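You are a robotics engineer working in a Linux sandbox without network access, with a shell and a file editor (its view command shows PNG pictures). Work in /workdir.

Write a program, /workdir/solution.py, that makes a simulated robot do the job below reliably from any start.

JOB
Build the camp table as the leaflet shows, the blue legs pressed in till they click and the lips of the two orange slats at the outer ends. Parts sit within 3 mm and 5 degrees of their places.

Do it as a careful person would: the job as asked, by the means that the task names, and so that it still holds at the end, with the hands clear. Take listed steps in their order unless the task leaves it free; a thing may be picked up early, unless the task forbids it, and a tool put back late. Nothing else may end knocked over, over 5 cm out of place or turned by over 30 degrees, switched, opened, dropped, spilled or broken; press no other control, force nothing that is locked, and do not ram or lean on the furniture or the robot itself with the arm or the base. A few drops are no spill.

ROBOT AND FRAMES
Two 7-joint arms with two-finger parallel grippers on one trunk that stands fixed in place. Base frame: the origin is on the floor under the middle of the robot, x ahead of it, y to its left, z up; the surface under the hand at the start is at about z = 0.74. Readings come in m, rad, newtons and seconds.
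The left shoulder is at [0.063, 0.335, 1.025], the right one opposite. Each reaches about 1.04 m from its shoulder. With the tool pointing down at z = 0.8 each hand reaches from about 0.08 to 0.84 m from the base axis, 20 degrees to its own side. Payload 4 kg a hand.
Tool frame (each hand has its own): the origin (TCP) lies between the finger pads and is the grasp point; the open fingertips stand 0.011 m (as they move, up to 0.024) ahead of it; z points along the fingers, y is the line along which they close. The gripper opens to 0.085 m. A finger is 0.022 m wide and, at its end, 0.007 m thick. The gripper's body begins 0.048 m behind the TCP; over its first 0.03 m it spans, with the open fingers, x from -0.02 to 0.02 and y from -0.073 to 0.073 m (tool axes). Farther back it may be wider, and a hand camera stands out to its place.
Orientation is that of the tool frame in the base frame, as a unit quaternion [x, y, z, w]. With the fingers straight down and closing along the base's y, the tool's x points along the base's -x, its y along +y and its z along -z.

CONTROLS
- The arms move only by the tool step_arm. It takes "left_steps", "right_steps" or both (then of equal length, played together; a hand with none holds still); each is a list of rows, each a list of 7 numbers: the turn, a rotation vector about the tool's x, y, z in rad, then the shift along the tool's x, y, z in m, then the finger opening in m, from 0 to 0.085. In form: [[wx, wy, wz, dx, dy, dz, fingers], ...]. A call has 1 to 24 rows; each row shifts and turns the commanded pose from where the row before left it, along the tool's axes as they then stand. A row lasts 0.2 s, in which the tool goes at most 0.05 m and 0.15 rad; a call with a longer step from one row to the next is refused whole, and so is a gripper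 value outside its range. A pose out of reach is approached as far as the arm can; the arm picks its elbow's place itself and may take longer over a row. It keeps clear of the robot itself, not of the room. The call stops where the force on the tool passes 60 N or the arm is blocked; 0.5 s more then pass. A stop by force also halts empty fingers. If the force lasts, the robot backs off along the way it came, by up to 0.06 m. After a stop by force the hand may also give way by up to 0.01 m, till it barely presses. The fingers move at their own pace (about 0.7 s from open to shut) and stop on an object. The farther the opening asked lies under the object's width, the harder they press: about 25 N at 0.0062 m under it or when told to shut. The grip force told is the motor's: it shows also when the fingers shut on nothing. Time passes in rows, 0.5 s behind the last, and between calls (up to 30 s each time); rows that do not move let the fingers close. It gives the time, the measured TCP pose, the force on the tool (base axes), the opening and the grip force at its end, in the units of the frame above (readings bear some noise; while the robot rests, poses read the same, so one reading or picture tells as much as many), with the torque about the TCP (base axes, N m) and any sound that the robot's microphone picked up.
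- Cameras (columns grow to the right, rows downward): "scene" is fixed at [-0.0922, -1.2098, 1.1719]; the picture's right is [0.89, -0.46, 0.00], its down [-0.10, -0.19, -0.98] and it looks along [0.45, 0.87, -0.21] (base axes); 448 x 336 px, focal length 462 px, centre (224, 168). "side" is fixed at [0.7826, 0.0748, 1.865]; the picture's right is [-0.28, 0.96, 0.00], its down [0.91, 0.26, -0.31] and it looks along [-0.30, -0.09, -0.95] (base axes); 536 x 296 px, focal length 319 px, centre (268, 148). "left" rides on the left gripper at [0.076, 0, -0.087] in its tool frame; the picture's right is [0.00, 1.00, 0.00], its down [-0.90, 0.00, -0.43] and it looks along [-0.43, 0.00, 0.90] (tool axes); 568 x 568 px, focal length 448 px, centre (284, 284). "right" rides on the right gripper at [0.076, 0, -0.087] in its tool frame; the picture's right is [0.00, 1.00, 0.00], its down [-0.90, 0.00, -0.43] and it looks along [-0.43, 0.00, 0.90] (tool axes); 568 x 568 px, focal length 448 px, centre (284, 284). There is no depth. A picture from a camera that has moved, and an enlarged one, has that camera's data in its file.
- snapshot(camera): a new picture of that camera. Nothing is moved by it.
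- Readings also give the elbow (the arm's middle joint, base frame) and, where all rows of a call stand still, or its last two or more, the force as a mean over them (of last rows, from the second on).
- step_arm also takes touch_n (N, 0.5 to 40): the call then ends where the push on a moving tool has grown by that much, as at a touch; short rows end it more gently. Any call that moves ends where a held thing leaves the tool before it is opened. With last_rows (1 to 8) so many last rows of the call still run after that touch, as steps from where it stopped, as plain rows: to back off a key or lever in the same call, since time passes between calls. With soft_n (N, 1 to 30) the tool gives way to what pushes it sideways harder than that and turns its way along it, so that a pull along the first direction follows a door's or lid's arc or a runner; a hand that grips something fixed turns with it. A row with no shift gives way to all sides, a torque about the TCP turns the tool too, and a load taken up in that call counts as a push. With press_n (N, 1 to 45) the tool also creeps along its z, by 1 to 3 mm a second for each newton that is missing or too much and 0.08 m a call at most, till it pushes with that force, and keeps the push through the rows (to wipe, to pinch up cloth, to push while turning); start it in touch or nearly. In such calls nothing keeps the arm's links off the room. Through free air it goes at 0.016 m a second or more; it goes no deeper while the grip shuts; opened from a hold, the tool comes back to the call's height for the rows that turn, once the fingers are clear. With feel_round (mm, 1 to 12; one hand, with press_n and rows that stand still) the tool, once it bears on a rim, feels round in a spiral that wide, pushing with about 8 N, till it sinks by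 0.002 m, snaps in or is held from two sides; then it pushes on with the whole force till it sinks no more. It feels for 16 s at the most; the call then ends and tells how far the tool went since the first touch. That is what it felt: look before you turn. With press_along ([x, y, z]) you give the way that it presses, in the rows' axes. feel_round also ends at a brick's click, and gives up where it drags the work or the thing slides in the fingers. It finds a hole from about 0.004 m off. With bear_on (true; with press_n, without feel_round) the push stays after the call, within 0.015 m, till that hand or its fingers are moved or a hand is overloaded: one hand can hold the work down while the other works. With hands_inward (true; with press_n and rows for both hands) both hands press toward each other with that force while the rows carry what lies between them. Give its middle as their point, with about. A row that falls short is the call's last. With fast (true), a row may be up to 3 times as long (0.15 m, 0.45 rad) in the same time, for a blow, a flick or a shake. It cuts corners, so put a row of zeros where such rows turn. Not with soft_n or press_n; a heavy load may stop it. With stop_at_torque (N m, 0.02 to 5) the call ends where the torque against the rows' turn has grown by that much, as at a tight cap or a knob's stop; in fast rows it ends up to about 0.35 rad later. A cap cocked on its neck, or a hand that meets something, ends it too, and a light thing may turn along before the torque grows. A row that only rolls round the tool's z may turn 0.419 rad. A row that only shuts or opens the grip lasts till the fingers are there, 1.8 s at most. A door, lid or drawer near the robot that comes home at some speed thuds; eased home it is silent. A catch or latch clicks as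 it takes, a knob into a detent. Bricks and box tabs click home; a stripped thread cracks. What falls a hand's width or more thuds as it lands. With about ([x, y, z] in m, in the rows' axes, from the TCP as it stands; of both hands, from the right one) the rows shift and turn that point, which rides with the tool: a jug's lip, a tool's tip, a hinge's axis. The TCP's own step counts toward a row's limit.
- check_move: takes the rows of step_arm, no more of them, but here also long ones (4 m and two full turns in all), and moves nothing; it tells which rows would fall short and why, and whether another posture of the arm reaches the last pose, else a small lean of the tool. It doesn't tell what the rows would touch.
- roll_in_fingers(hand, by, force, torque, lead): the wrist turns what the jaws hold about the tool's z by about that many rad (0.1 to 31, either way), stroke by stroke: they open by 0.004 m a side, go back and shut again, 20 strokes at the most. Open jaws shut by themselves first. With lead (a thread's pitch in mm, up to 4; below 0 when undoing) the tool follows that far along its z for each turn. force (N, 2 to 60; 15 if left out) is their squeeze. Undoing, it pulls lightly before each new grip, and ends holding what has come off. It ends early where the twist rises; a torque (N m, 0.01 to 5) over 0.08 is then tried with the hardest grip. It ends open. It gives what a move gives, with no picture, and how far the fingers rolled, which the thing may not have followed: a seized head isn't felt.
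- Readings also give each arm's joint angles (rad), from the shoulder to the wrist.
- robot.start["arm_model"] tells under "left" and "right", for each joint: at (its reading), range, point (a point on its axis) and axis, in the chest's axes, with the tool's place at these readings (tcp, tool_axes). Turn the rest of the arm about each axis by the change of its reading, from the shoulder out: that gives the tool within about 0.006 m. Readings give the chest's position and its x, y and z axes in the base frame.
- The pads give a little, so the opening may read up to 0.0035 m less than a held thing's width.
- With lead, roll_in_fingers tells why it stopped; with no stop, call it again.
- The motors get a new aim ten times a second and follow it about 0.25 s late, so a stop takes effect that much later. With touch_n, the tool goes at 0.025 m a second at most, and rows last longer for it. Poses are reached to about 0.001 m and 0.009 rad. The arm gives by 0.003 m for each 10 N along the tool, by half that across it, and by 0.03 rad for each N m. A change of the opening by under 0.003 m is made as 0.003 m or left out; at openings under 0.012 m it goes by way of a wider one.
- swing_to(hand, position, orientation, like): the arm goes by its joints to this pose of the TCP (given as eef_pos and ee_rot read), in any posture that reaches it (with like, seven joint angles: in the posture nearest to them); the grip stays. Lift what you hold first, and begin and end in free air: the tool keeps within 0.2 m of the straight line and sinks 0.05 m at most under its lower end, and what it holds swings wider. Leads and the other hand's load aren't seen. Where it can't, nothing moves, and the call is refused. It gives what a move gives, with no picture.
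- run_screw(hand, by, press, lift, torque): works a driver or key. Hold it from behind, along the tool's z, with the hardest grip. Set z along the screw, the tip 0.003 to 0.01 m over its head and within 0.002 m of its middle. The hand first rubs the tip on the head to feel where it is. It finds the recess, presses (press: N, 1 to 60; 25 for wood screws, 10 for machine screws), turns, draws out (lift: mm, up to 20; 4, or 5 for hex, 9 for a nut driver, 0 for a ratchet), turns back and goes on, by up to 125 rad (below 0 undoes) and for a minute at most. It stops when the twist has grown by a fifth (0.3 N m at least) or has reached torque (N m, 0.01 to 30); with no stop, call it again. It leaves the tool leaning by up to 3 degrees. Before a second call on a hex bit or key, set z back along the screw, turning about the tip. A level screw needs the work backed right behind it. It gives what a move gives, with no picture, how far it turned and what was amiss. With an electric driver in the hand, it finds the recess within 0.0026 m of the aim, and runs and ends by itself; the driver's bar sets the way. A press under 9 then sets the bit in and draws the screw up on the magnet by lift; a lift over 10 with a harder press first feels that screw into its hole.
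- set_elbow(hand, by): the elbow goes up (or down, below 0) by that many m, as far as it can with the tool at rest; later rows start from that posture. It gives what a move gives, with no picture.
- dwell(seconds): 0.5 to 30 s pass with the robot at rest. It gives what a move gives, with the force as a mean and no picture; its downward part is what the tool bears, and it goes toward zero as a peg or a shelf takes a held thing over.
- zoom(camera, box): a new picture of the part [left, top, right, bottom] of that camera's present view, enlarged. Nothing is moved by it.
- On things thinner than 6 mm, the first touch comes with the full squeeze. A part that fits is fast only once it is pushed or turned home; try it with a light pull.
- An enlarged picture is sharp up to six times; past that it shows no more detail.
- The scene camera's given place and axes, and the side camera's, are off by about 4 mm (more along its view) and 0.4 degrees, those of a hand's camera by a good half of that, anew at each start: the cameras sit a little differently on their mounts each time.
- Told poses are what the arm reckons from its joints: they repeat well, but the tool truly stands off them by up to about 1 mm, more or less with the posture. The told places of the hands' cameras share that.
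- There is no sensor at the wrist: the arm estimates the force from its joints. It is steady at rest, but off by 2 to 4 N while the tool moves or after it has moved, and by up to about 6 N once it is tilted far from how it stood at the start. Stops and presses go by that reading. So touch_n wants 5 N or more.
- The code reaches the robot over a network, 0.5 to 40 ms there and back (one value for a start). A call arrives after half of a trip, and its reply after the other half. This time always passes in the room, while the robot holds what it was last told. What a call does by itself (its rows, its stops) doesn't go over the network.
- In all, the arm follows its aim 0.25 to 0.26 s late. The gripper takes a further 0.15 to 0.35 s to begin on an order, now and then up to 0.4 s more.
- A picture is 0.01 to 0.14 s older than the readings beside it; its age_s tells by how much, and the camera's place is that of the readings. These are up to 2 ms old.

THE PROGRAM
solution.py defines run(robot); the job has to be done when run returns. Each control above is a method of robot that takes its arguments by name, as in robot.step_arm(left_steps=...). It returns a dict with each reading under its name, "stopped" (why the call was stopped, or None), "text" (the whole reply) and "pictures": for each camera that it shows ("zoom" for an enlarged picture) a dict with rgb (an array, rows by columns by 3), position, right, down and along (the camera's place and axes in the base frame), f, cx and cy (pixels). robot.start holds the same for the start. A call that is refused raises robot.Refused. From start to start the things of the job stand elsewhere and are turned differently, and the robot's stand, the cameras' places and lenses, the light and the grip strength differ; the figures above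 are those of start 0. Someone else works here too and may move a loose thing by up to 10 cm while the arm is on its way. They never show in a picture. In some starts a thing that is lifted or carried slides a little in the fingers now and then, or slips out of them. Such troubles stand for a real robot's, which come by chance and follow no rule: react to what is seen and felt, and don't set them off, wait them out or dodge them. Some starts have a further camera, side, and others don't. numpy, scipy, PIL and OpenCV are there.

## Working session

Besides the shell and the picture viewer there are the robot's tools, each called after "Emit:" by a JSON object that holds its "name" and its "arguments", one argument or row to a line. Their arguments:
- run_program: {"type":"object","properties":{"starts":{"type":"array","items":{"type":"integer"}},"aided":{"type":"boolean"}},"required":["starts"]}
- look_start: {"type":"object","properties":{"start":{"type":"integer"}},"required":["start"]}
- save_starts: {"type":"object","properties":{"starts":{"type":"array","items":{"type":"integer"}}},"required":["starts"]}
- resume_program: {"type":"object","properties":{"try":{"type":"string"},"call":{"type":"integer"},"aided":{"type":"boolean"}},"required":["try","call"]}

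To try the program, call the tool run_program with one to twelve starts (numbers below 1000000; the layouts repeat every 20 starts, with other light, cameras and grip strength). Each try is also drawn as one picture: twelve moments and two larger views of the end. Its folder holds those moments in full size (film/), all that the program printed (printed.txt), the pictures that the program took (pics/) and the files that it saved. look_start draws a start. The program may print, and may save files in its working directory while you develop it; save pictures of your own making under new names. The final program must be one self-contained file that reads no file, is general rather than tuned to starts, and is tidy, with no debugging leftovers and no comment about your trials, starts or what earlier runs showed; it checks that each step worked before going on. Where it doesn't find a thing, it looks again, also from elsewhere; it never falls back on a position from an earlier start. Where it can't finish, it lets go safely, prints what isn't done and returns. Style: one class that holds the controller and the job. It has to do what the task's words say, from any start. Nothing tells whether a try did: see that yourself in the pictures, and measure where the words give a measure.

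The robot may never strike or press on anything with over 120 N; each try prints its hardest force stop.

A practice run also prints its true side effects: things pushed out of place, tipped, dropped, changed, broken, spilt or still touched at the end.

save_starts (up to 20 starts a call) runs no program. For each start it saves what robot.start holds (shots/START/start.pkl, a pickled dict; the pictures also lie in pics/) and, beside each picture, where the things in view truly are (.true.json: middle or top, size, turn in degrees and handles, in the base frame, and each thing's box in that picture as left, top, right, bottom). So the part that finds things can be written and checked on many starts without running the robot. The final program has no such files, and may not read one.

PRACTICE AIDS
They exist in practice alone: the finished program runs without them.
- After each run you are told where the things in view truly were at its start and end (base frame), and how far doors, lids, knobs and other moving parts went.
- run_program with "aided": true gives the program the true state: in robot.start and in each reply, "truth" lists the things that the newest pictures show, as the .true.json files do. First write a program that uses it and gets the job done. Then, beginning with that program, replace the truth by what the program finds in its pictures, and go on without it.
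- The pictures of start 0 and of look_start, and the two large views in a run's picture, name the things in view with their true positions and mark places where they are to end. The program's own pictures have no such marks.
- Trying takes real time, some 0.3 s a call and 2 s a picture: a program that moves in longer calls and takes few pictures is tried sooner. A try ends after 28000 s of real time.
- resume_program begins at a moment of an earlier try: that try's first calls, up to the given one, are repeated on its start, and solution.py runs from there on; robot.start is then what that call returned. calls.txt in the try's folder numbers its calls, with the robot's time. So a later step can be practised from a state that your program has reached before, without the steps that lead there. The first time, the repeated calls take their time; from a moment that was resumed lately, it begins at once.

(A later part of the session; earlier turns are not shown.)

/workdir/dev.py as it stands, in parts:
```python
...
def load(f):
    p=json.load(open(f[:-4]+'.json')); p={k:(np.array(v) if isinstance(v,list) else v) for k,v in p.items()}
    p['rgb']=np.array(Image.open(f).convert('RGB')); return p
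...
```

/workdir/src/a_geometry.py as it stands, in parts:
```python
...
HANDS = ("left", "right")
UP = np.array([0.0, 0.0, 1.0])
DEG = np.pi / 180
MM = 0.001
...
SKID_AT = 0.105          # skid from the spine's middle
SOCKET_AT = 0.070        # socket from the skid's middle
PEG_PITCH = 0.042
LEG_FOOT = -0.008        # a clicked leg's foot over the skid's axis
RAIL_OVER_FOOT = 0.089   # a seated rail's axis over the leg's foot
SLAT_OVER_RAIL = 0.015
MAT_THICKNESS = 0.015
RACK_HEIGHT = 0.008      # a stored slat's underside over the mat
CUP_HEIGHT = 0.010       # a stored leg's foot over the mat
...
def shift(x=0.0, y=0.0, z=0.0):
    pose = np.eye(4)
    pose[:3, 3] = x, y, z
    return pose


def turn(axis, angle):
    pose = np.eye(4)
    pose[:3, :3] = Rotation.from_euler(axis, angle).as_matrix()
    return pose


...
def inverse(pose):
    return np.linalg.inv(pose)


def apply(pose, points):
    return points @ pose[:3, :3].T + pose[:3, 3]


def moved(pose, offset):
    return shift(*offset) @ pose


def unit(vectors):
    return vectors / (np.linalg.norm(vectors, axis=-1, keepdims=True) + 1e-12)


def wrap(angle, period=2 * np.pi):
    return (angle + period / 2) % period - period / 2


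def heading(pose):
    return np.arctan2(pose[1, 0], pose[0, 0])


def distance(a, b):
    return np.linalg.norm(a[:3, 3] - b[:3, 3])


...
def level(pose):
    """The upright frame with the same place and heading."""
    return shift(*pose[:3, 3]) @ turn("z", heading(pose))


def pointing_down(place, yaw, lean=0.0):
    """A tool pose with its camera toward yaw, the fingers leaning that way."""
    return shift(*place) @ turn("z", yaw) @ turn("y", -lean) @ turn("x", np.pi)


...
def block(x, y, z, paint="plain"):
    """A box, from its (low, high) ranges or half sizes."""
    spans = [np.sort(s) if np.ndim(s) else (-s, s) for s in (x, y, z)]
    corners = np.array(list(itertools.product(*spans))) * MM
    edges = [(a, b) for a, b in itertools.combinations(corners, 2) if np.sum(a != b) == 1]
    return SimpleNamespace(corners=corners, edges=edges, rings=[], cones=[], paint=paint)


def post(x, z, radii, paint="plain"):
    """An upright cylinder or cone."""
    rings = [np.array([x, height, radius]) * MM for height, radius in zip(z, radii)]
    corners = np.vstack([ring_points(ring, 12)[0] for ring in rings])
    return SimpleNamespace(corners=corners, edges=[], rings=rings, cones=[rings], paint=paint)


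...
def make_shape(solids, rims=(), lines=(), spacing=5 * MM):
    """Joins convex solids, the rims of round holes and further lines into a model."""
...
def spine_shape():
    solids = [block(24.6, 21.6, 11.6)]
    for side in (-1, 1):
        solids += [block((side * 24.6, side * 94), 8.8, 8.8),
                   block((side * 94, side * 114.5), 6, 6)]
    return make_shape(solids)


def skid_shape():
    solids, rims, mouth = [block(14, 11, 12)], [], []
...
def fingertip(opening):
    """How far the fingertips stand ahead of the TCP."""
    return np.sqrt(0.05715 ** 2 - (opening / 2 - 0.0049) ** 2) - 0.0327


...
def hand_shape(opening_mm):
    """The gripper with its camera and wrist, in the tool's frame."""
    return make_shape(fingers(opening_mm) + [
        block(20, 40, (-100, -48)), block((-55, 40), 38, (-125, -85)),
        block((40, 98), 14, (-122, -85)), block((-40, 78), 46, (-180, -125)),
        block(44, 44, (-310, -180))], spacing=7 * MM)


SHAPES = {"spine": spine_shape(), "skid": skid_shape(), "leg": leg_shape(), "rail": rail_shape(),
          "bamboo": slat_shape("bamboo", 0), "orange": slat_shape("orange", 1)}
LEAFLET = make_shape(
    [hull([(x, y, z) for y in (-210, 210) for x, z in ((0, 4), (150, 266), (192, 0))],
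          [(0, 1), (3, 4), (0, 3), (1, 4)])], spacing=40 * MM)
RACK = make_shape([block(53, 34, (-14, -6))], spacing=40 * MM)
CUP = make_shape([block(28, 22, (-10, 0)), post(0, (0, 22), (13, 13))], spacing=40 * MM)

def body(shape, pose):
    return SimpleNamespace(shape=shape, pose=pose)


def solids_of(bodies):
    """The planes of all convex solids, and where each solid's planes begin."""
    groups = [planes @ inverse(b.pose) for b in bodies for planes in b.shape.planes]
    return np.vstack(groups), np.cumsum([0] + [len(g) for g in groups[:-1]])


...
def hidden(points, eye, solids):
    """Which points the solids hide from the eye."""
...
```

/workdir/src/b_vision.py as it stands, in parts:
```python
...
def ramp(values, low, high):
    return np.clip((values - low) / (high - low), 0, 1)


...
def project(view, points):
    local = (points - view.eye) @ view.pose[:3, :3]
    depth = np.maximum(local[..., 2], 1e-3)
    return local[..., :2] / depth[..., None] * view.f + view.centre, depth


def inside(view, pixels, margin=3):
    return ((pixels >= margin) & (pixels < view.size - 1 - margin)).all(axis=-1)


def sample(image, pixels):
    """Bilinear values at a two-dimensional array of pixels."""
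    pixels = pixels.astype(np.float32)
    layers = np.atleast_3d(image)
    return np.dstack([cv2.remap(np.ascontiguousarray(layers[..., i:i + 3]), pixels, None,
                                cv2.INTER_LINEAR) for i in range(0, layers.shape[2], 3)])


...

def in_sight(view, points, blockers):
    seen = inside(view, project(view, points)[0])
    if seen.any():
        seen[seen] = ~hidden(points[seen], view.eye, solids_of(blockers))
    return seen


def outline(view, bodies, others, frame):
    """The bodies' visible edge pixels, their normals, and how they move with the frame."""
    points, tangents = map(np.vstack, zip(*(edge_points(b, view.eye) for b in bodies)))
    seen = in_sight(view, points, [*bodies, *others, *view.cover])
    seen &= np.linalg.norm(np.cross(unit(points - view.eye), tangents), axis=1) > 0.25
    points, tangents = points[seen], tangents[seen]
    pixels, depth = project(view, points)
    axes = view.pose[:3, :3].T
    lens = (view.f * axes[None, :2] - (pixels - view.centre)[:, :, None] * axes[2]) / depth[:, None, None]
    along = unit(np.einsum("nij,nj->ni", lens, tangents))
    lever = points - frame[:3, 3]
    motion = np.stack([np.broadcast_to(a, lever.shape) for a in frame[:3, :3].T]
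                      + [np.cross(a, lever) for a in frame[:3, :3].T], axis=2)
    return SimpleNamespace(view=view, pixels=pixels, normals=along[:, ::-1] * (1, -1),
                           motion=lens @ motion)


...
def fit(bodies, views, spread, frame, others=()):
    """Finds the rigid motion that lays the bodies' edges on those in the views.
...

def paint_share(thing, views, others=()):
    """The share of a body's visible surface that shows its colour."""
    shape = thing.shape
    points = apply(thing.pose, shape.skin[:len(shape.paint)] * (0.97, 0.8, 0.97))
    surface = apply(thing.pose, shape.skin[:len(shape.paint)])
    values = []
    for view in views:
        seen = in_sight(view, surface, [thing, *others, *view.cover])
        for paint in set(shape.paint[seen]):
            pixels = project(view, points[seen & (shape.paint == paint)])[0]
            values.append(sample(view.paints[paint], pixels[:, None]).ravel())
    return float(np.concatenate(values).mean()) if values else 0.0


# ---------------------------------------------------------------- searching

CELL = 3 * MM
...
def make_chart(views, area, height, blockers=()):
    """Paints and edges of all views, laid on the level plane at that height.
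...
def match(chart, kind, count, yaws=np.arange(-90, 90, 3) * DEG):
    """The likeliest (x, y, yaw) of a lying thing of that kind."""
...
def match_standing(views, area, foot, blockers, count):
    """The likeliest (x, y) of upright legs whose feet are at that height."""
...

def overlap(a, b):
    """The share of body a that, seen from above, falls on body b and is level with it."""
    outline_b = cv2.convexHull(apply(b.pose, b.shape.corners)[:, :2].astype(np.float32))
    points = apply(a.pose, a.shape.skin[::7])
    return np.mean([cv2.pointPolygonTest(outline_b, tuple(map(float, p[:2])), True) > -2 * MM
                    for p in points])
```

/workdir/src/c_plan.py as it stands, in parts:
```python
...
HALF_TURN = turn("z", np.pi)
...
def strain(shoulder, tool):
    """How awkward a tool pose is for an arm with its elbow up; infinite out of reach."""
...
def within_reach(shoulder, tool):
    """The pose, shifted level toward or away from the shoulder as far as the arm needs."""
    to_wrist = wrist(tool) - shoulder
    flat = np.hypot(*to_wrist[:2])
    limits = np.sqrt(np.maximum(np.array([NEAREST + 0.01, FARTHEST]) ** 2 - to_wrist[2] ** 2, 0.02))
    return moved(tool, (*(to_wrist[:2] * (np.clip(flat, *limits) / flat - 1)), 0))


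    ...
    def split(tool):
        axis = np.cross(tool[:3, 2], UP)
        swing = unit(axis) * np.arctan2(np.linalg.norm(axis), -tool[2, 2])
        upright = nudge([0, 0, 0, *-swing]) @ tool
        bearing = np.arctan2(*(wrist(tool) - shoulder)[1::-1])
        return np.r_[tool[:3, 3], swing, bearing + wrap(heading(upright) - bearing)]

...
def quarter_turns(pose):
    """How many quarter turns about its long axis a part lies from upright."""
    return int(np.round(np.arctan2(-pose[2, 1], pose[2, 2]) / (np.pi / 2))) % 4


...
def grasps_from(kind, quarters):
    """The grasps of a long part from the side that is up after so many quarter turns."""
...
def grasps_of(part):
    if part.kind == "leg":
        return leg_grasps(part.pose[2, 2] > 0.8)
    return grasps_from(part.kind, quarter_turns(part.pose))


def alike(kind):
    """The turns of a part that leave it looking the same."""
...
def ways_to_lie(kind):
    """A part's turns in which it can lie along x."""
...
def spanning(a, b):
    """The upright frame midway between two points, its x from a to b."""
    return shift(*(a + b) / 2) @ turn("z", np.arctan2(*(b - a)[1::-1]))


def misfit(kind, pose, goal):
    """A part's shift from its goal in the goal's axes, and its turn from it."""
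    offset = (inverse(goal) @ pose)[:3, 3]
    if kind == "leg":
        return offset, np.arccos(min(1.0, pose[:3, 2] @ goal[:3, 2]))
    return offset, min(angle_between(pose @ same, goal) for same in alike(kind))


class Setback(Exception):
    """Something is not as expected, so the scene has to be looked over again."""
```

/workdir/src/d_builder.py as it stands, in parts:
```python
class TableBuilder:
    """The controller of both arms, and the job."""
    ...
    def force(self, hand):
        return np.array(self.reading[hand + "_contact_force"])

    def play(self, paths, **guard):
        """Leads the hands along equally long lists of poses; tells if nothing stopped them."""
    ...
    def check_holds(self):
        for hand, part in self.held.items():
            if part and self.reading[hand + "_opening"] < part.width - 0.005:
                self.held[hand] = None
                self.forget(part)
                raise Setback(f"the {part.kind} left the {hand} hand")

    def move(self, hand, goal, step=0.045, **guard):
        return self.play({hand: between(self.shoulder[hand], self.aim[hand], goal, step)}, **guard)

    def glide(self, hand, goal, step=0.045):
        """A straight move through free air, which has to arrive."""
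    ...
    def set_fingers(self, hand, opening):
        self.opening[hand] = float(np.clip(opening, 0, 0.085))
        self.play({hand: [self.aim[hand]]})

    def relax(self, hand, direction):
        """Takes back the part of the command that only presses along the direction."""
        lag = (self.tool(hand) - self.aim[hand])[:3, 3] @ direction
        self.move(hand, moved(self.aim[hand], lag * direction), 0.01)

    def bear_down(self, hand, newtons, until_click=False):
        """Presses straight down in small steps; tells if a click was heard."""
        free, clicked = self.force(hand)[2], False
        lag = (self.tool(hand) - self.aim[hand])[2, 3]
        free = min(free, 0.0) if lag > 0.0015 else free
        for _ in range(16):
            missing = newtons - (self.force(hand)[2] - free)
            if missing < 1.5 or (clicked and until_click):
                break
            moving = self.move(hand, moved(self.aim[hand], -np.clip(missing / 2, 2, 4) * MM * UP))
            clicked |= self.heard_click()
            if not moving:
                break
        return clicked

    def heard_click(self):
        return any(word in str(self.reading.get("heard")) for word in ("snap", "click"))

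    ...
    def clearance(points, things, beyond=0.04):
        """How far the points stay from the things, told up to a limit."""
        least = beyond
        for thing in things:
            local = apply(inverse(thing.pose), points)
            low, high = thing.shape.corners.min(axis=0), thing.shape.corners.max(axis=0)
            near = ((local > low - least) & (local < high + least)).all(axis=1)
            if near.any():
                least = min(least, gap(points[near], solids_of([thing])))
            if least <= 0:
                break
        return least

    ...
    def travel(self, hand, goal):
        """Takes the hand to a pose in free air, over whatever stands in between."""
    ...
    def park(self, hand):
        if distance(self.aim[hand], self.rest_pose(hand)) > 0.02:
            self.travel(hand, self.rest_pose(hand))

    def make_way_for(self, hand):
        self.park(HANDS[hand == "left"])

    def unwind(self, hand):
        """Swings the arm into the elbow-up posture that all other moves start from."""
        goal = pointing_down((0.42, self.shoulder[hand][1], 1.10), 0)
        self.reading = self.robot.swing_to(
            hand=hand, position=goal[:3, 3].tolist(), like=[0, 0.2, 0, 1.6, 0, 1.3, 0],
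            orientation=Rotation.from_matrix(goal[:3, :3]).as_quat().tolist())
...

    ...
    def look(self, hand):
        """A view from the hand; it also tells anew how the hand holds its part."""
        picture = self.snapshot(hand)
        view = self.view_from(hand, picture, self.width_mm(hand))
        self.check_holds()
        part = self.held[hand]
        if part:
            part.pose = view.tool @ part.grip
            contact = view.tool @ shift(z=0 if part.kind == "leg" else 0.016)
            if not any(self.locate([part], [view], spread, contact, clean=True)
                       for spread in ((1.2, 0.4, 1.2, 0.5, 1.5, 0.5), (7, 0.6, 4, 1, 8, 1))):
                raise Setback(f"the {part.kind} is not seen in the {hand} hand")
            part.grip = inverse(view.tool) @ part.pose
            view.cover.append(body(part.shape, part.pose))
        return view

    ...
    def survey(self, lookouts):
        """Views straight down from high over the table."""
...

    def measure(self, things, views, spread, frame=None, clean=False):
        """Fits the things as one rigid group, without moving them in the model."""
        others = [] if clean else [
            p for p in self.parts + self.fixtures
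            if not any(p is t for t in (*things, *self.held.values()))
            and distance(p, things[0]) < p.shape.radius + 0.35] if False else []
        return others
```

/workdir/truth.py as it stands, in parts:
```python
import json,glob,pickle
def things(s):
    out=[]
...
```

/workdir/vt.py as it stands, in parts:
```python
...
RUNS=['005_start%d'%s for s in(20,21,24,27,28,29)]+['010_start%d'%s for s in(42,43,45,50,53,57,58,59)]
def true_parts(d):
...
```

```bash
cd /workdir; python3 - <<'E'
s=open('src/d_builder.py').read()
s=s[:s.index('    def measure(self')]
old=s[s.index('        free, clicked = self.force'):s.index('            if missing < 1.5')]
s=s.replace(old,'''        clicked = self.heard_click()
        for _ in range(16):
            missing = newtons - self.force(hand)[2]
''')
s=s.replace('''spread, contact, clean=True)
                       for spread in ((1.2, 0.4, 1.2, 0.5, 1.5, 0.5), (7, 0.6, 4, 1, 8, 1))):''','''spread, contact)
                       for spread in ((2, 0.4, 1.5, 0.5, 2, 0.5), (8, 0.6, 5, 1, 10, 1))):''')
s+='''    def measure(self, things, views, spread, frame=None):
        """Fits the things as one rigid group and judges how well they suit the views."""
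        others = [p for p in self.parts + self.fixtures
                  if not any(p is t for t in (*things, *self.held.values()))]
        result = fit(things, views, spread, level(things[0].pose) if frame is None else frame, others)
        result.poses = [result.motion @ thing.pose for thing in things]
        placed = [body(thing.shape, pose) for thing, pose in zip(things, result.poses)]
        result.paint = paint_share(placed, views, others)
        result.good = result.count >= 25 and result.share > 0.27 and result.paint > 0.45
        result.evidence = result.count * (result.share - 0.25) * result.paint
        return result

    def locate(self, things, views, spread, frame=None):
        """Corrects the things' poses from the views; tells if they were seen."""
        result = self.measure(things, views, spread, frame)
        if result.good:
            for thing, pose in zip(things, result.poses):
                thing.pose = pose
        return result.good

    # ------------------------------------------------------------ finding things

    def forget(self, part):
        self.parts = [p for p in self.parts if p is not part]
        self.slots = {key: None if p is part else p for key, p in self.slots.items()}

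    def built(self):
        return [part for part in self.slots.values() if part]

    def loose(self, *kinds):
        taken = self.built() + list(self.held.values())
        return [p for p in self.parts if p.kind in kinds and not any(p is t for t in taken)]

    def missing(self, kind):
        return self.KIT[kind] - sum(part.kind == kind for part in self.parts)

    def find_mat(self, views):
        top = self.table + MAT_THICKNESS
        chart = make_chart(views, self.AREA, top)
        mask = cv2.morphologyEx((chart.layers["mat"] > 0.5).astype(np.uint8), cv2.MORPH_OPEN, np.ones((3, 3)))
        labels, count = ndimage.label(cv2.morphologyEx(mask, cv2.MORPH_CLOSE, np.ones((7, 7))))
        if not count:
            raise Setback("the mat is not seen")
        rows, columns = np.nonzero(labels == 1 + np.argmax(np.bincount(labels.ravel())[1:]))
        centre, size, angle = cv2.minAreaRect(np.c_[columns, rows].astype(np.float32))
        if size[0] > size[1]:
            size, angle = size[::-1], angle + 90
        pose = shift(*(chart.origin + CELL * np.array(centre)), top) @ turn("z", wrap(angle * DEG, np.pi))
        half = (np.array(size) + 1) * CELL / 2 / MM
        self.mat = body(make_shape([block(*half, (-MAT_THICKNESS / MM, 0))], spacing=1), pose)
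        result = fit([self.mat], views, (2, 2, 0, 0, 0, 0.3), pose)
        self.mat.pose = result.motion @ pose

    def find_leaflet(self, views):
        chart = make_chart(views, self.AREA, self.table + 0.01)
        options = []
        for x, y, yaw in match(chart, "leaflet", 3, np.arange(-60, 61, 3) * DEG):
            pose = shift(x, y, self.table) @ turn("z", yaw)
            result = fit([body(LEAFLET, pose)], views, (12, 15, 0, 0, 0, 2), pose)
            options.append((result.share * (result.count > 50), result.motion @ pose))
            if options[-1][0] > 0.4:
                return body(LEAFLET, options[-1][1])
        return None

    def relief(self, things):
        """A height map of the table, the mat and the things."""
        size = [int((high - low) / CELL) for low, high in (self.AREA[2:], self.AREA[:2])]
        heights = np.full(size, self.table, np.float32)
        solids = [apply(thing.pose, corners) for thing in [self.mat, *things] for corners in thing.shape.solids]
        for corners in sorted(solids, key=lambda c: c[:, 2].max()):
            cells = np.round((corners[:, :2] - self.AREA[::2]) / CELL).astype(np.int32)
            cv2.fillConvexPoly(heights, cv2.convexHull(cells), float(corners[:, 2].max()))
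        return heights

    def read_map(self, chart, points):
        cells = np.round((points[..., :2] - self.AREA[::2]) / CELL).astype(int)
        return chart[np.clip(cells[..., 1], 0, len(chart) - 1), np.clip(cells[..., 0], 0, chart.shape[1] - 1)]

    def resting(self, kind, frame, way, relief):
        """The pose in which a part, lying that way in the level frame, comes to rest."""
        shape, options = SHAPES[kind], []
        rolls = (0, -8, 8, -14, 14) if kind == "orange" else (0,)
        for pitch, roll in itertools.product(np.arange(-15, 16), rolls):
            pose = frame @ turn("y", pitch * DEG) @ turn("x", roll * DEG)
            points = apply(pose @ way, shape.skin)
            rise = (self.read_map(relief, points) - points[:, 2]).max()
            options.append((rise + 1e-5 * (abs(pitch) + abs(roll)), moved(pose @ way, rise * UP)))
        return min(options, key=lambda option: option[0])[1]

    def candidates(self, kind, views, raised):
        """For each place where a part of that kind may be: the poses it may have there."""
        top, count = self.mat.pose[2, 3], self.missing(kind) + 3
        blockers = self.parts + [f for f in self.fixtures if f.shape is LEAFLET]
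        places = []
        if kind == "leg" and not raised:
            places += [[shift(x, y, top + CUP_HEIGHT)]
                       for x, y in match_standing(views, self.AREA, top + CUP_HEIGHT, blockers, count + 4)]
        if kind in ("bamboo", "orange"):
            count += self.missing("bamboo") + self.missing("orange") - self.missing(kind)
        relief = self.relief([t for t in self.fixtures + self.parts * (raised > 0) if t.shape is not LEAFLET])
        chart = make_chart(views, self.AREA, top + (0.01 if kind == "leg" else 0.019) + raised, blockers)
        for x, y, yaw in match(chart, kind, count):
            frame = shift(x, y, top) @ turn("z", yaw)
            places.append([self.resting(kind, frame, way, relief) for way in ways_to_lie(kind)])
        return places

    def search(self, kind, views, raised=0.0):
        """Adds the parts of that kind that the views show and the model lacks."""
        found = []
        for poses in self.candidates(kind, views, raised):
            options = []
            for pose in poses:
                part = SimpleNamespace(kind=kind, shape=SHAPES[kind], pose=pose)
                if paint_share([part], views) > 0.25:
                    frame, spread = self.doubt(part, 5, raised > 0)
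                    options.append(self.measure([part], views, spread, frame))
            found += sorted((r for r in options if r.good), key=lambda r: -r.evidence)[:1]
        for result in sorted(found, key=lambda r: -r.share * r.paint):
            part = SimpleNamespace(kind=kind, shape=SHAPES[kind], pose=result.poses[0])
            points = apply(part.pose, part.shape.skin)
            if self.missing(kind) and all(share_within(points, other) < 0.3 for other in self.parts):
                self.parts.append(part)

    def doubt(self, part, mm, perched=False):
        """A frame, and how far a loose part may be off along its axes."""
        if part.kind == "leg" and part.pose[2, 2] > 0.8:
            return part.pose, (mm, mm, 1.5, 0.6, 0.6, 0)
        axis = part.pose[:3, 2 if part.kind == "leg" else 0]
        middle = apply(part.pose, np.array([0, 0, 0.04 * (part.kind == "leg")]))
        flat = np.abs(part.pose[2, :3]).max() > np.cos(2 * DEG) and not perched
        roll, pitch = (0.5, 0.5) if flat else (5, 2)
        return spanning(middle - axis, middle + axis), (
            mm, mm, mm * (1.6 if perched else 0.7), roll * (part.kind != "leg"), pitch, 0.4 * mm)

    def find_parts(self, views, heights=(0.0,)):
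        for raised, kind in itertools.product(heights, ("orange", "bamboo", "leg", "rail", "spine", "skid")):
            if self.missing(kind):
                self.search(kind, views, raised)

    def explore(self):
        """The first look round: the mat, the leaflet, the parts and what they are stored in."""
        self.table, self.mat, self.parts, self.fixtures = 0.74, None, [], []
        views = self.survey(self.LOOKOUTS)
        self.find_mat(views)
        leaflet = self.find_leaflet(views)
        if not leaflet:
            views += self.survey(self.FURTHER_LOOKOUTS)
            leaflet = self.find_leaflet(views)
        self.fixtures = [leaflet] * bool(leaflet)
        self.find_parts(views)
        if any(map(self.missing, self.KIT)):
            self.find_parts(views + self.survey(self.FURTHER_LOOKOUTS))
        slats = self.loose("bamboo", "orange")
        if not slats:
            raise Setback("no slat is seen")
        top = np.median([slat.pose[2, 3] for slat in slats]) - 0.006 - RACK_HEIGHT
        self.table, self.mat.pose[2, 3] = top - MAT_THICKNESS, top
        for part in slats + [leg for leg in self.loose("leg") if leg.pose[2, 2] > 0.8]:
            stored = shift(*part.pose[:2, 3], top) @ turn("z", heading(self.mat.pose))
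            self.fixtures.append(body(CUP if part.kind == "leg" else RACK, stored))

    def review(self):
        """Looks the whole scene over again: what is built, and where the other parts lie."""
        for part in self.loose(*self.KIT):
            self.forget(part)
        views = self.survey(self.LOOKOUTS)
        if self.built():
            self.locate(self.built(), views, (5, 5, 1, 0, 0, 2))
        for key, part in list(self.slots.items()):
            if part:
                result = self.measure([part], views, (2, 2, 1.5, 0.5, 0.5, 1))
                if result.good:
                    part.pose = result.poses[0]
                elif result.count > 150:
                    self.forget(part)
        self.find_parts(views)
        if any(map(self.missing, self.KIT)):
            self.find_parts(views, (0.015, 0.10))
        if any(map(self.missing, self.KIT)):
            self.find_parts(views + self.survey(self.FURTHER_LOOKOUTS), (0.0, 0.015, 0.10, 0.06))
        self.take_stock()

    def take_stock(self):
        """Counts as built just those parts that sit in their places."""
        for key, part in self.slots.items():
            self.slots[key] = None
            if key[0] == "spine":
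                self.slots[key] = part or next((s for s in self.loose("spine") if self.bears_skid(s)), None)
            elif all(self.slots[parent] for parent in parents(key)):
                for option in [part] if part else self.loose(key[0]):
                    if self.sits(option, key, 2.0):
                        self.slots[key] = option
            if self.slots[key] and not part:
                self.seat(self.slots[key], key)

    def bears_skid(self, spine):
        return any(distance(skid, spine.pose @ shift(side * SKID_AT)) < 0.012
                   for side in (-1, 1) for skid in (p.pose for p in self.parts if p.kind == "skid"))

    # ------------------------------------------------------------ places

    def goal(self, key):
        """Where the part of that slot belongs, going by the parts that carry it."""
        kind, index = key
        carriers = [self.slots[parent].pose for parent in parents(key)]
        if kind == "spine":
            return self.site
        if kind == "skid":
            return carriers[0] @ shift(index * SKID_AT) @ turn("z", -np.pi / 2)
        if kind == "leg":
            return carriers[0] @ shift(index[1] * SOCKET_AT, 0, LEG_FOOT)
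        if kind == "rail":
            return spanning(*(apply(leg, RAIL_OVER_FOOT * UP) for leg in carriers))
        pegs = [apply(rail, np.array([index * PEG_PITCH, 0, SLAT_OVER_RAIL])) for rail in carriers]
        return spanning(*pegs[::-1] if index < 0 else pegs)

    def sits(self, part, key, lenience=1.0):
        offset, angle = misfit(part.kind, part.pose, self.goal(key))
        slack = (1.5, 8, 2) if part.kind == "skid" else (1.5, 1.5, 2)
        return (np.abs(offset) < lenience * MM * np.array(slack)).all() and angle < (
            5 if part.kind == "skid" else 2 * lenience) * DEG

    def seat(self, part, key):
        """Enters a part as built, its pose named the same way round as its goal."""
        goal = self.goal(key)
        yaw = heading(goal) if part.kind == "leg" else heading(goal) + wrap(heading(part.pose) - heading(goal), np.pi)
        part.pose = shift(*part.pose[:2, 3], goal[2, 3]) @ turn("z", yaw)
        self.slots[key] = part

    def room(self, things):
        """A map of the distance to the things and to the mat's edge."""
        free = np.abs(self.relief(things) - self.mat.pose[2, 3]) < MM
        return cv2.distanceTransform(free.astype(np.uint8), cv2.DIST_L2, 5) * CELL

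    def room_at(self, room, points, yaw):
        """Places all over the mat, and the room that the points would have at each."""
        rows, columns = np.nonzero(self.room([]) > 0.01)
        places = np.c_[columns, rows] * CELL + self.AREA[::2]
        return places, self.read_map(room, places[:, None] + points[:, :2] @ turn("z", yaw)[:2, :2].T).min(axis=1)

    def choose_site(self):
        """The spine's place: clear of racks and mat edges, then of loose parts, then handy."""
        yaw = heading(self.mat.pose) + np.pi / 2
        fixed = self.fixtures + self.loose("bamboo", "orange", "leg")
        places, hard = self.room_at(self.room(fixed), SITE.skin, yaw)
        lying = self.relief(self.loose("rail", "skid")) - self.relief([]) < MM
        _, soft = self.room_at(cv2.distanceTransform(lying.astype(np.uint8), cv2.DIST_L2, 5) * CELL, SITE.skin, yaw)
        score = 10 * np.minimum(hard, 0.016) + np.minimum(soft, 0.04) - 0.15 * np.abs(places[:, 0] - 0.45)
        score = blurred_best(places, score)
        self.site = shift(*score, self.mat.pose[2, 3] + 0.012) @ turn("z", yaw)

    def spare_places(self, part, way):
        """Roomy poses on the mat, off the site, for a part that lies that way."""
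        others = [p for p in self.parts if p is not part]
        room = self.room(others + self.fixtures + [body(SITE, self.site)])
        points = apply(way, part.shape.skin)
        plan = np.unique(np.round(points[:, :2] / 0.008), axis=0) * 0.008
        options = []
        for yaw in heading(self.mat.pose) + np.arange(0, 360, 30) * DEG:
            places, margin = self.room_at(room, plan, yaw)
            score = np.minimum(margin, 0.035) - 0.02 * np.linalg.norm(places - self.site[:2, 3], axis=1)
            for side in (-1, 1):
                best = np.argmax(score + 0.01 * side * np.sign(places[:, 1] - self.site[1, 3]))
                if margin[best] > 0.004:
                    pose = shift(*places[best], self.mat.pose[2, 3] - points[:, 2].min()) @ turn("z", yaw) @ way
                    options.append((-score[best], len(options), pose))
        return [pose for *_, pose in sorted(options)]

    # ------------------------------------------------------------ planning grasps

    def crowding(self, hand, part, tool, opening, things):
        """A cost for the lack of room round the hand at a pose and just behind it."""
        points = hand_shape(round(opening / MM)).skin
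        points = apply(tool, np.vstack([points, points - (0, 0, 0.02)]))
        floor = min(points[:, 2].min() - self.table, self.clearance(points, [self.mat]))
        room = self.clearance(points, [t for t in things if t is not part], 0.008)
        return np.inf if min(floor, room) < 0.0004 else 4 * float(ramp(room, 0.007, 0.0))

    def suits(self, hand, part, way):
        """A cost for taking the part with that grasp, apart from the arm's strain."""
        for opening, need in ((way.width + 0.002, 0.0003), (way.opening, 0.002)):
            if self.clearance(apply(way.tool, hand_shape(round(opening / MM)).skin),
                              [body(part.shape, np.eye(4))]) < need:
                return np.inf
        return self.crowding(hand, part, part.pose @ way.tool, way.opening, self.parts + self.fixtures)

    def strain_at(self, hand, tool):
        """The strain at a pose from which the hand has to rise."""
        if tool[2, 2] > -0.5:
            return np.inf
        shoulder = self.shoulder[hand]
        return max(strain(shoulder, tool), strain(shoulder, moved(tool, 0.03 * UP)))

    def plan(self, part, goal):
        """The best hand and grasp to bring a loose part to the goal; None if there is none."""
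        options = []
        for hand, way in itertools.product(HANDS, grasps_of(part)):
            cost = way.cost + self.strain_at(hand, part.pose @ way.tool)
            for same in alike(part.kind) if cost < np.inf else ():
                options.append((cost + self.strain_at(hand, goal @ same @ way.tool), hand, way, goal @ same))
        best, pick = SimpleNamespace(cost=np.inf), {}
        for cost, hand, way, pose in sorted(options, key=lambda option: option[0]):
            if cost >= best.cost:
                break
            if id(way) not in pick:
                pick[id(way)] = self.suits(hand, part, way)
            cost += pick[id(way)]
            if cost < best.cost:
                cost += self.crowding(hand, part, pose @ way.tool, way.width + 0.006, self.parts + self.fixtures)
            if cost < best.cost:
                best = SimpleNamespace(cost=cost, hand=hand, way=way, part=part)
        return best if best.cost < np.inf else None

    def best_turn(self, hand, goal):
        """Of the alike turns at the goal, the handiest for the held part; None if there is none."""
        part, options = self.held[hand], []
        for same in alike(part.kind):
            tool = goal @ same @ inverse(part.grip)
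            cost = self.strain_at(hand, tool)
            if cost < np.inf:
                cost += min(9, self.crowding(hand, part, tool, part.width + 0.006, self.parts + self.fixtures))
            options.append((cost, same))
        cost, same = min(options, key=lambda option: option[0])
        return same if cost < np.inf else None

    # ------------------------------------------------------------ handling

    def take(self, hand, part, way):
        """Looks at the part from two heights, then closes the fingers on it."""
        standing = part.kind == "leg" and part.pose[2, 2] > 0.8
        self.opening[hand] = way.opening
        views = []
        for back, mm in ((0.14, 4), (0.075, 1.2)) if standing else ((0.11, 4), (0.04, 1.2)):
            pose = within_reach(self.shoulder[hand], part.pose @ way.tool @ shift(z=-back))
            (self.glide if views else self.travel)(hand, pose)
            views.append(self.look(hand))
            frame, spread = self.doubt(part, mm, part.pose[2, 3] > self.mat.pose[2, 3] + 0.025)
            if not self.locate([part], views[-1:], spread, frame):
                raise Setback(f"the {part.kind} is no longer where it was")
        self.locate([part], views, spread, frame)
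        if part.kind == "orange":
            turned = body(part.shape, part.pose @ HALF_TURN)
            self.parts.remove(part)
            evidence = [self.measure([p], views, spread, frame).evidence for p in (part, turned)]
            self.parts.append(part)
            if evidence[1] > evidence[0]:
                part.pose = turned.pose
                return False
        tool = part.pose @ way.tool
        self.glide(hand, tool @ shift(z=0.008 - back), 0.02)
        self.move(hand, tool, 0.01, touch_n=10)
        if distance(self.tool(hand), tool) > 0.003:
            raise Setback(f"the {hand} hand met something on its way to the {part.kind}")
        self.set_fingers(hand, 0)
        if abs(self.reading[hand + "_opening"] - way.width) > 0.003:
            self.set_fingers(hand, way.opening)
            raise Setback(f"the {hand} hand missed the {part.kind}")
        part.grip, part.width = inverse(way.tool), way.width
        self.held[hand] = part
        return True

    def pick_up(self, plan):
        self.make_way_for(plan.hand)
        if self.take(plan.hand, plan.part, plan.way):
            self.glide(plan.hand, moved(self.aim[plan.hand], 0.03 * UP), 0.015)

    def let_go(self, hand, spare=0.010):
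        """Opens the fingers a little and draws them off the part."""
        part, self.held[hand] = self.held[hand], None
        self.set_fingers(hand, part.width + spare)
        back = 0.075 if part.kind == "leg" else 0.04
        self.glide(hand, within_reach(self.shoulder[hand], self.aim[hand] @ shift(z=-back)), 0.025)

    def set_down(self, hand, pose):
        """Lays the held part on the mat."""
        part = self.held[hand]
        self.travel(hand, moved(pose, 0.03 * UP) @ inverse(part.grip))
        self.look(hand)
        tool = pose @ inverse(part.grip)
        self.glide(hand, moved(tool, 0.015 * UP))
        self.move(hand, tool, 0.01, touch_n=10)
        if distance(self.tool(hand), tool) > 0.005:
            raise Setback(f"the {part.kind} met something on its way down")
        part.pose = pose
        self.let_go(hand)

    def lay_aside(self, hand, then=None):
        """Lays the held part where there is room, if possible so that it can go on to a goal."""
        part = self.held[hand]
        ways = ways_to_lie(part.kind) + [np.eye(4)] * (part.kind == "leg")
        if part.kind != "leg":
            ways = [turn("x", quarters * np.pi / 2) for quarters in range(4)]
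        way = min(ways, key=lambda w: (w @ inverse(part.grip))[2, 2])
        handy = [pose for pose in self.spare_places(part, way)
                 if self.strain_at(hand, pose @ inverse(part.grip)) < np.inf]
        if not handy:
            raise Setback(f"there is no room to lay the {part.kind} down")
        for part.pose in handy if then is not None else ():
            if self.plan(part, then):
                return self.set_down(hand, part.pose)
        self.set_down(hand, handy[0])

    def shift_aside(self, part):
        """Picks a loose part up with the best grasp that also reaches a spare place."""
        way = turn("x", quarter_turns(part.pose) * np.pi / 2)
        if part.kind == "leg" and part.pose[2, 2] < 0.8:
            way = ways_to_lie("leg")[0]
        for pose in self.spare_places(part, way):
            plan = self.plan(part, pose)
            if plan:
                self.pick_up(plan)
                return plan.hand
        raise Setback(f"the {part.kind} can't be taken where it lies")

    def plan_handover(self, part):
        """Grasps and a meeting pose by which the other hand gets the part a quarter turn further."""
        quarters = quarter_turns(part.pose)
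        taker_ways = [w for w in grasps_from(part.kind, 0 if quarters % 2 else 1)
                      if w.cost < 2 and w.opening > w.width + 0.015]
        meetings = [shift(0.46, 0, 0.97) @ flip @ turn("x", (45 + 90 * k) * DEG)
                    for flip in (np.eye(4), HALF_TURN) for k in range(4)]
        options = []
        for (giver, taker), meeting in itertools.product((HANDS, HANDS[::-1]), meetings):
            def strain_there(hand, way):
                tool = meeting @ way.tool
                from_own_side = tool[1, 2] * self.shoulder[hand][1] < 0
                return way.cost + self.strain_at(hand, tool) if from_own_side else np.inf
            second = [(strain_there(taker, way), way) for way in taker_ways]
            for way in grasps_of(part):
                cost = strain_there(giver, way) + self.strain_at(giver, part.pose @ way.tool)
                options += [(cost + more, giver, way, taker, other, meeting)
                            for more, other in second if cost + more < np.inf]
        best, pick = None, {}
        for cost, giver, way, taker, other, meeting in sorted(options, key=lambda option: option[0]):
            if best and cost >= best.cost:
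                break
            if id(way) not in pick:
                pick[id(way)] = self.suits(giver, part, way)
            cost += pick[id(way)]
            if cost < (best.cost if best else np.inf):
                points = apply(other.tool, hand_shape(round(other.opening / MM)).skin)
                giving = body(hand_shape(round(way.opening / MM)), way.tool)
                if (self.clearance(points, [giving]) > 0.018
                        and self.clearance(points, [body(part.shape, np.eye(4))]) > 0.004):
                    best = SimpleNamespace(cost=cost, part=part, hand=giver, way=way,
                                           taker=taker, taker_way=other, meeting=meeting)
        return best

    def hand_over(self, plan):
        giver, part = plan.hand, plan.part
        self.pick_up(plan)
        if not self.held[giver]:
            return
        self.travel(giver, plan.meeting @ inverse(part.grip))
        self.look(giver)
        self.glide(giver, plan.meeting @ inverse(part.grip))
        self.look(giver)
        if self.take(plan.taker, part, plan.taker_way):
            self.let_go(giver, 0.02)
            self.glide(giver, self.aim[giver] @ shift(z=-0.08))
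            self.park(giver)

    def fetch(self, kind, goal):
        """Gets a part of that kind into a hand that can bring it to the goal."""
        for _ in range(6):
            for hand in HANDS:
                if self.held[hand]:
                    right_kind = self.held[hand].kind == kind
                    same = self.best_turn(hand, goal) if right_kind else None
                    if same is not None:
                        return hand, same
                    self.lay_aside(hand, goal if right_kind else None)
            parts = self.loose(kind)
            if not parts:
                raise Setback(f"no loose {kind} is found")
            plans = list(filter(None, (self.plan(part, goal) for part in parts)))
            if plans:
                self.pick_up(min(plans, key=lambda plan: plan.cost))
                continue
            part = min(parts, key=lambda p: distance(p.pose, goal))
            wrong_side_up = kind != "leg" and all((part.pose @ same)[2, 2] < 0.7 for same in alike(kind))
            handover = self.plan_handover(part) if wrong_side_up else None
            if handover:
                self.hand_over(handover)
            else:
                hand = self.shift_aside(part)
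                if self.held[hand]:
                    self.lay_aside(hand, goal)
        raise Setback(f"the {kind} could not be got into a hand")

    # ------------------------------------------------------------ the job

    def track(self, views, key):
        """Measures anew the parts that carry a slot."""
        if not self.locate(self.built(), views, (3, 3, 1, 0, 0, 1.2)):
            raise Setback("the frame is no longer where it was")
        for parent in parents(key):
            if parent[0] in ("skid", "leg"):
                side = parent[1] if parent[0] == "skid" else parent[1][0]
                keys = [("skid", side), ("leg", (side, 1)), ("leg", (side, -1))]
                group, spread = [self.slots[k] for k in keys if self.slots[k]], (1, 2, 0.4, 0, 0, 1.2)
            else:
                group, spread = [self.slots[parent]], (0.6, 0.6, 0.3, 0, 0, 0.3)
            self.locate(group, views, spread)

    def line_up(self, hand, key, same, offset):
        """Brings the held part to its goal plus the offset, measuring both as it goes."""
        part, shoulder = self.held[hand], self.shoulder[hand]

        def tool_at(lift=0.0):
            return moved(self.goal(key), offset + lift * UP) @ same @ inverse(part.grip)

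        stations = [tool_at(0.075)]
        if key[0] == "rail":
            inward = np.sign((self.slots["spine", 0].pose - tool_at())[:3, 3] @ tool_at()[:3, 1])
            pins = [apply(self.slots[leg].pose, 0.09 * UP) for leg in parents(key)]
            stations = [moved(tool_at(), pin - apply(tool_at(), np.array([0.035, -0.05 * inward, 0.11])))
                        for pin in pins]
        views = []
        for station in stations:
            self.travel(hand, within_reach(shoulder, station))
            views.append(self.look(hand))
        self.track(views, key)
        self.travel(hand, tool_at(0.02 if key[0] == "skid" else 0.004))
        self.glide(hand, tool_at(), 0.01)
        for _ in range(4):
            view = self.look(hand)
            self.track(views + [view], key)
            correction = tool_at() @ inverse(view.tool)
            points = apply(part.pose, part.shape.corners)
            self.move(hand, correction @ self.aim[hand], 0.005)
            if np.abs(apply(correction, points) - points).max() < 0.0008:
                break

    def feed(self, hand, direction, first, rest):
        """Slides the lined-up part in; if it catches early on, it is wiggled."""
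        def lag():
            return (self.aim[hand] - self.tool(hand))[:3, 3] @ direction

        self.move(hand, moved(self.aim[hand], first * direction), 0.003)
        side = unit(np.cross(direction, (1, 0, 0.01)))
        for radius in (0.0012, 0.0024):
            if lag() > 0.0025:
                circle = [radius * (np.cos(a) * side + np.sin(a) * np.cross(direction, side))
                          for a in np.arange(9) * np.pi / 4]
                self.play({hand: [moved(self.aim[hand], offset) for offset in circle + [np.zeros(3)]]})
        if lag() > 0.0025:
            return False
        self.move(hand, moved(self.aim[hand], rest * direction), 0.004)
        return lag() < 0.005

    def insert(self, hand, key, same):
        """Lines the held part up and slides it in, trying anew where it catches."""
        kind, part = key[0], self.held[hand]
        direction = -key[1] * self.slots["spine", 0].pose[:3, 0] if kind == "skid" else -UP
        gap, first, rest = {"skid": (0.028, 0.013, 0.016), "leg": (0.026, 0.012, 0.014),
                            "rail": (0.023, 0.013, 0.010)}.get(kind, (0.018, 0.0112, 0.0))
        for _ in range(3):
            self.line_up(hand, key, same, -gap * direction)
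            start = self.aim[hand]
            if self.feed(hand, direction, first, rest):
                if kind in ("skid", "leg"):
                    return
                self.look(hand)
                offset, angle = misfit(kind, part.pose, moved(self.goal(key), (gap - first - rest) * UP))
                if angle < 1.6 * DEG and offset[2] < 0.002:
                    return
            self.glide(hand, start, 0.006)
        raise Setback(f"the {kind} does not go in")

    def press_on(self, hand, point, newtons, until_click=False):
        """Presses on a point with the shut fingertips; tells if it clicked."""
        self.opening[hand] = 0.0
        tool = self.upright_at(hand, point + fingertip(0) * UP, heading(self.aim[hand]))
        self.travel(hand, moved(tool, 0.015 * UP))
        self.set_fingers(hand, 0.0)
        self.move(hand, tool, 0.005, touch_n=8)
        clicked = self.bear_down(hand, newtons, until_click)
        self.relax(hand, UP)
        self.glide(hand, moved(self.aim[hand], 0.03 * UP))
        return clicked

    def upright_at(self, hand, place, yaw):
        """The handiest tool pose at a place, as upright and as near to that yaw as can be."""
        options = [(strain(self.shoulder[hand], tool) + abs(more) / 90 + abs(lean) / 10, tool)
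                   for more in range(-180, 180, 30) for lean in (0, -12, 12, 24)
                   for tool in [pointing_down(place, yaw + more * DEG, lean * DEG)]]
        return min(options, key=lambda option: option[0])[1]

    def confirm(self, hand, part, key):
        """Looks whether the part that was just let go sits in its place."""
        self.opening[hand] = 0.06
        views = []
        for back in (0.03, 0.08):
            self.travel(hand, within_reach(self.shoulder[hand], self.aim[hand] @ shift(z=-back)))
            views.append(self.look(hand))
        if key[0] != "spine":
            self.track(views, key)
        spread = (1.5, 1.5, 1.5, 1, 1, 0) if part.kind == "leg" else (2, 2, 2.5, 1.5, 2, 1.2)
        if not (self.locate([part], views, spread) and self.sits(part, key, 4 if key[0] == "spine" else 1)):
            raise Setback(f"the {part.kind} does not sit in its place")
        self.seat(part, key)

    def skids_out(self):
        """How far the worst socket stands off its place on the spine."""
        return max(np.linalg.norm(apply(self.slots["skid", side].pose, socket) - apply(self.goal(("skid", side)), socket))
                   for side in (-1, 1) for socket in np.outer((-1, 1), (SOCKET_AT, 0, 0)))

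    def square_up(self):
        """Pushes both skids against the spine's shoulders, one shut hand on each hub."""
        spine = self.slots["spine", 0].pose
        yaw = heading(spine) - np.pi / 2

        def behind_hub(hand, away, lift=0.0):
            place = apply(spine, np.array([away if hand == "left" else -away, 0, fingertip(0) - 0.007 + lift]))
            return pointing_down(place, yaw)

        for hand in HANDS:
            self.opening[hand] = 0.0
            self.travel(hand, behind_hub(hand, 0.143, 0.03))
            self.set_fingers(hand, 0.0)
            self.move(hand, behind_hub(hand, 0.143), 0.01, touch_n=10)
            if distance(self.tool(hand), behind_hub(hand, 0.143)) > 0.004:
                raise Setback("there is no room behind a skid")
        for stroke in (np.linspace(0.141, 0.1235, 8), np.linspace(0.127, 0.139, 3)):
            self.play({hand: [behind_hub(hand, away) for away in stroke] for hand in HANDS})
        for hand in HANDS:
            self.glide(hand, behind_hub(hand, 0.139, 0.13))
        for side in (-1, 1):
            for key in [("skid", side), ("leg", (side, 1)), ("leg", (side, -1))]:
                if self.slots[key]:
                    self.slots[key].pose = self.goal(key)
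        self.make_way_for("left")
        self.opening["left"] = 0.085
        views = []
        for away in (0.06, -0.06):
            self.travel("left", pointing_down(apply(spine, np.array([away, 0.02, 0.19])), yaw))
            views.append(self.look("left"))
        for side in (-1, 1):
            self.track(views, ("leg", (side, 1)))

    def clear_site(self):
        """Moves loose rails and skids out of the frame's way."""
        for part in self.loose("rail", "skid"):
            if self.clearance(apply(part.pose, part.shape.skin), [body(SITE, self.site)]) < 0.006:
                hand = self.shift_aside(part)
                self.lay_aside(hand)

    def fill(self, key):
        """One step of the leaflet: fetches a part, fits it, and checks it."""
        kind = key[0]
        if not any(self.held.values()):
            if kind == "spine":
                self.choose_site()
            if kind in ("spine", "skid"):
                self.clear_site()
            elif kind in ("leg", "rail") and not (self.slots["rail", -1] or self.slots["rail", 1]):
                if self.skids_out() > (0.003 if kind == "leg" else 0.001):
                    self.square_up()
        slat = kind in ("bamboo", "orange")
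        hand, same = self.fetch(kind, moved(self.goal(key), 0.007 * slat * UP))
        part = self.held[hand]
        self.make_way_for(hand)
        if kind == "spine":
            self.set_down(hand, self.site @ same)
            return self.confirm(hand, part, key)
        self.insert(hand, key, same)
        clicked = False
        if kind in ("leg", "rail"):
            clicked = self.bear_down(hand, 30 if kind == "leg" else 10, kind == "leg")
        if not slat:
            self.relax(hand, self.goal(key)[:3, 1 if kind == "skid" else 2])
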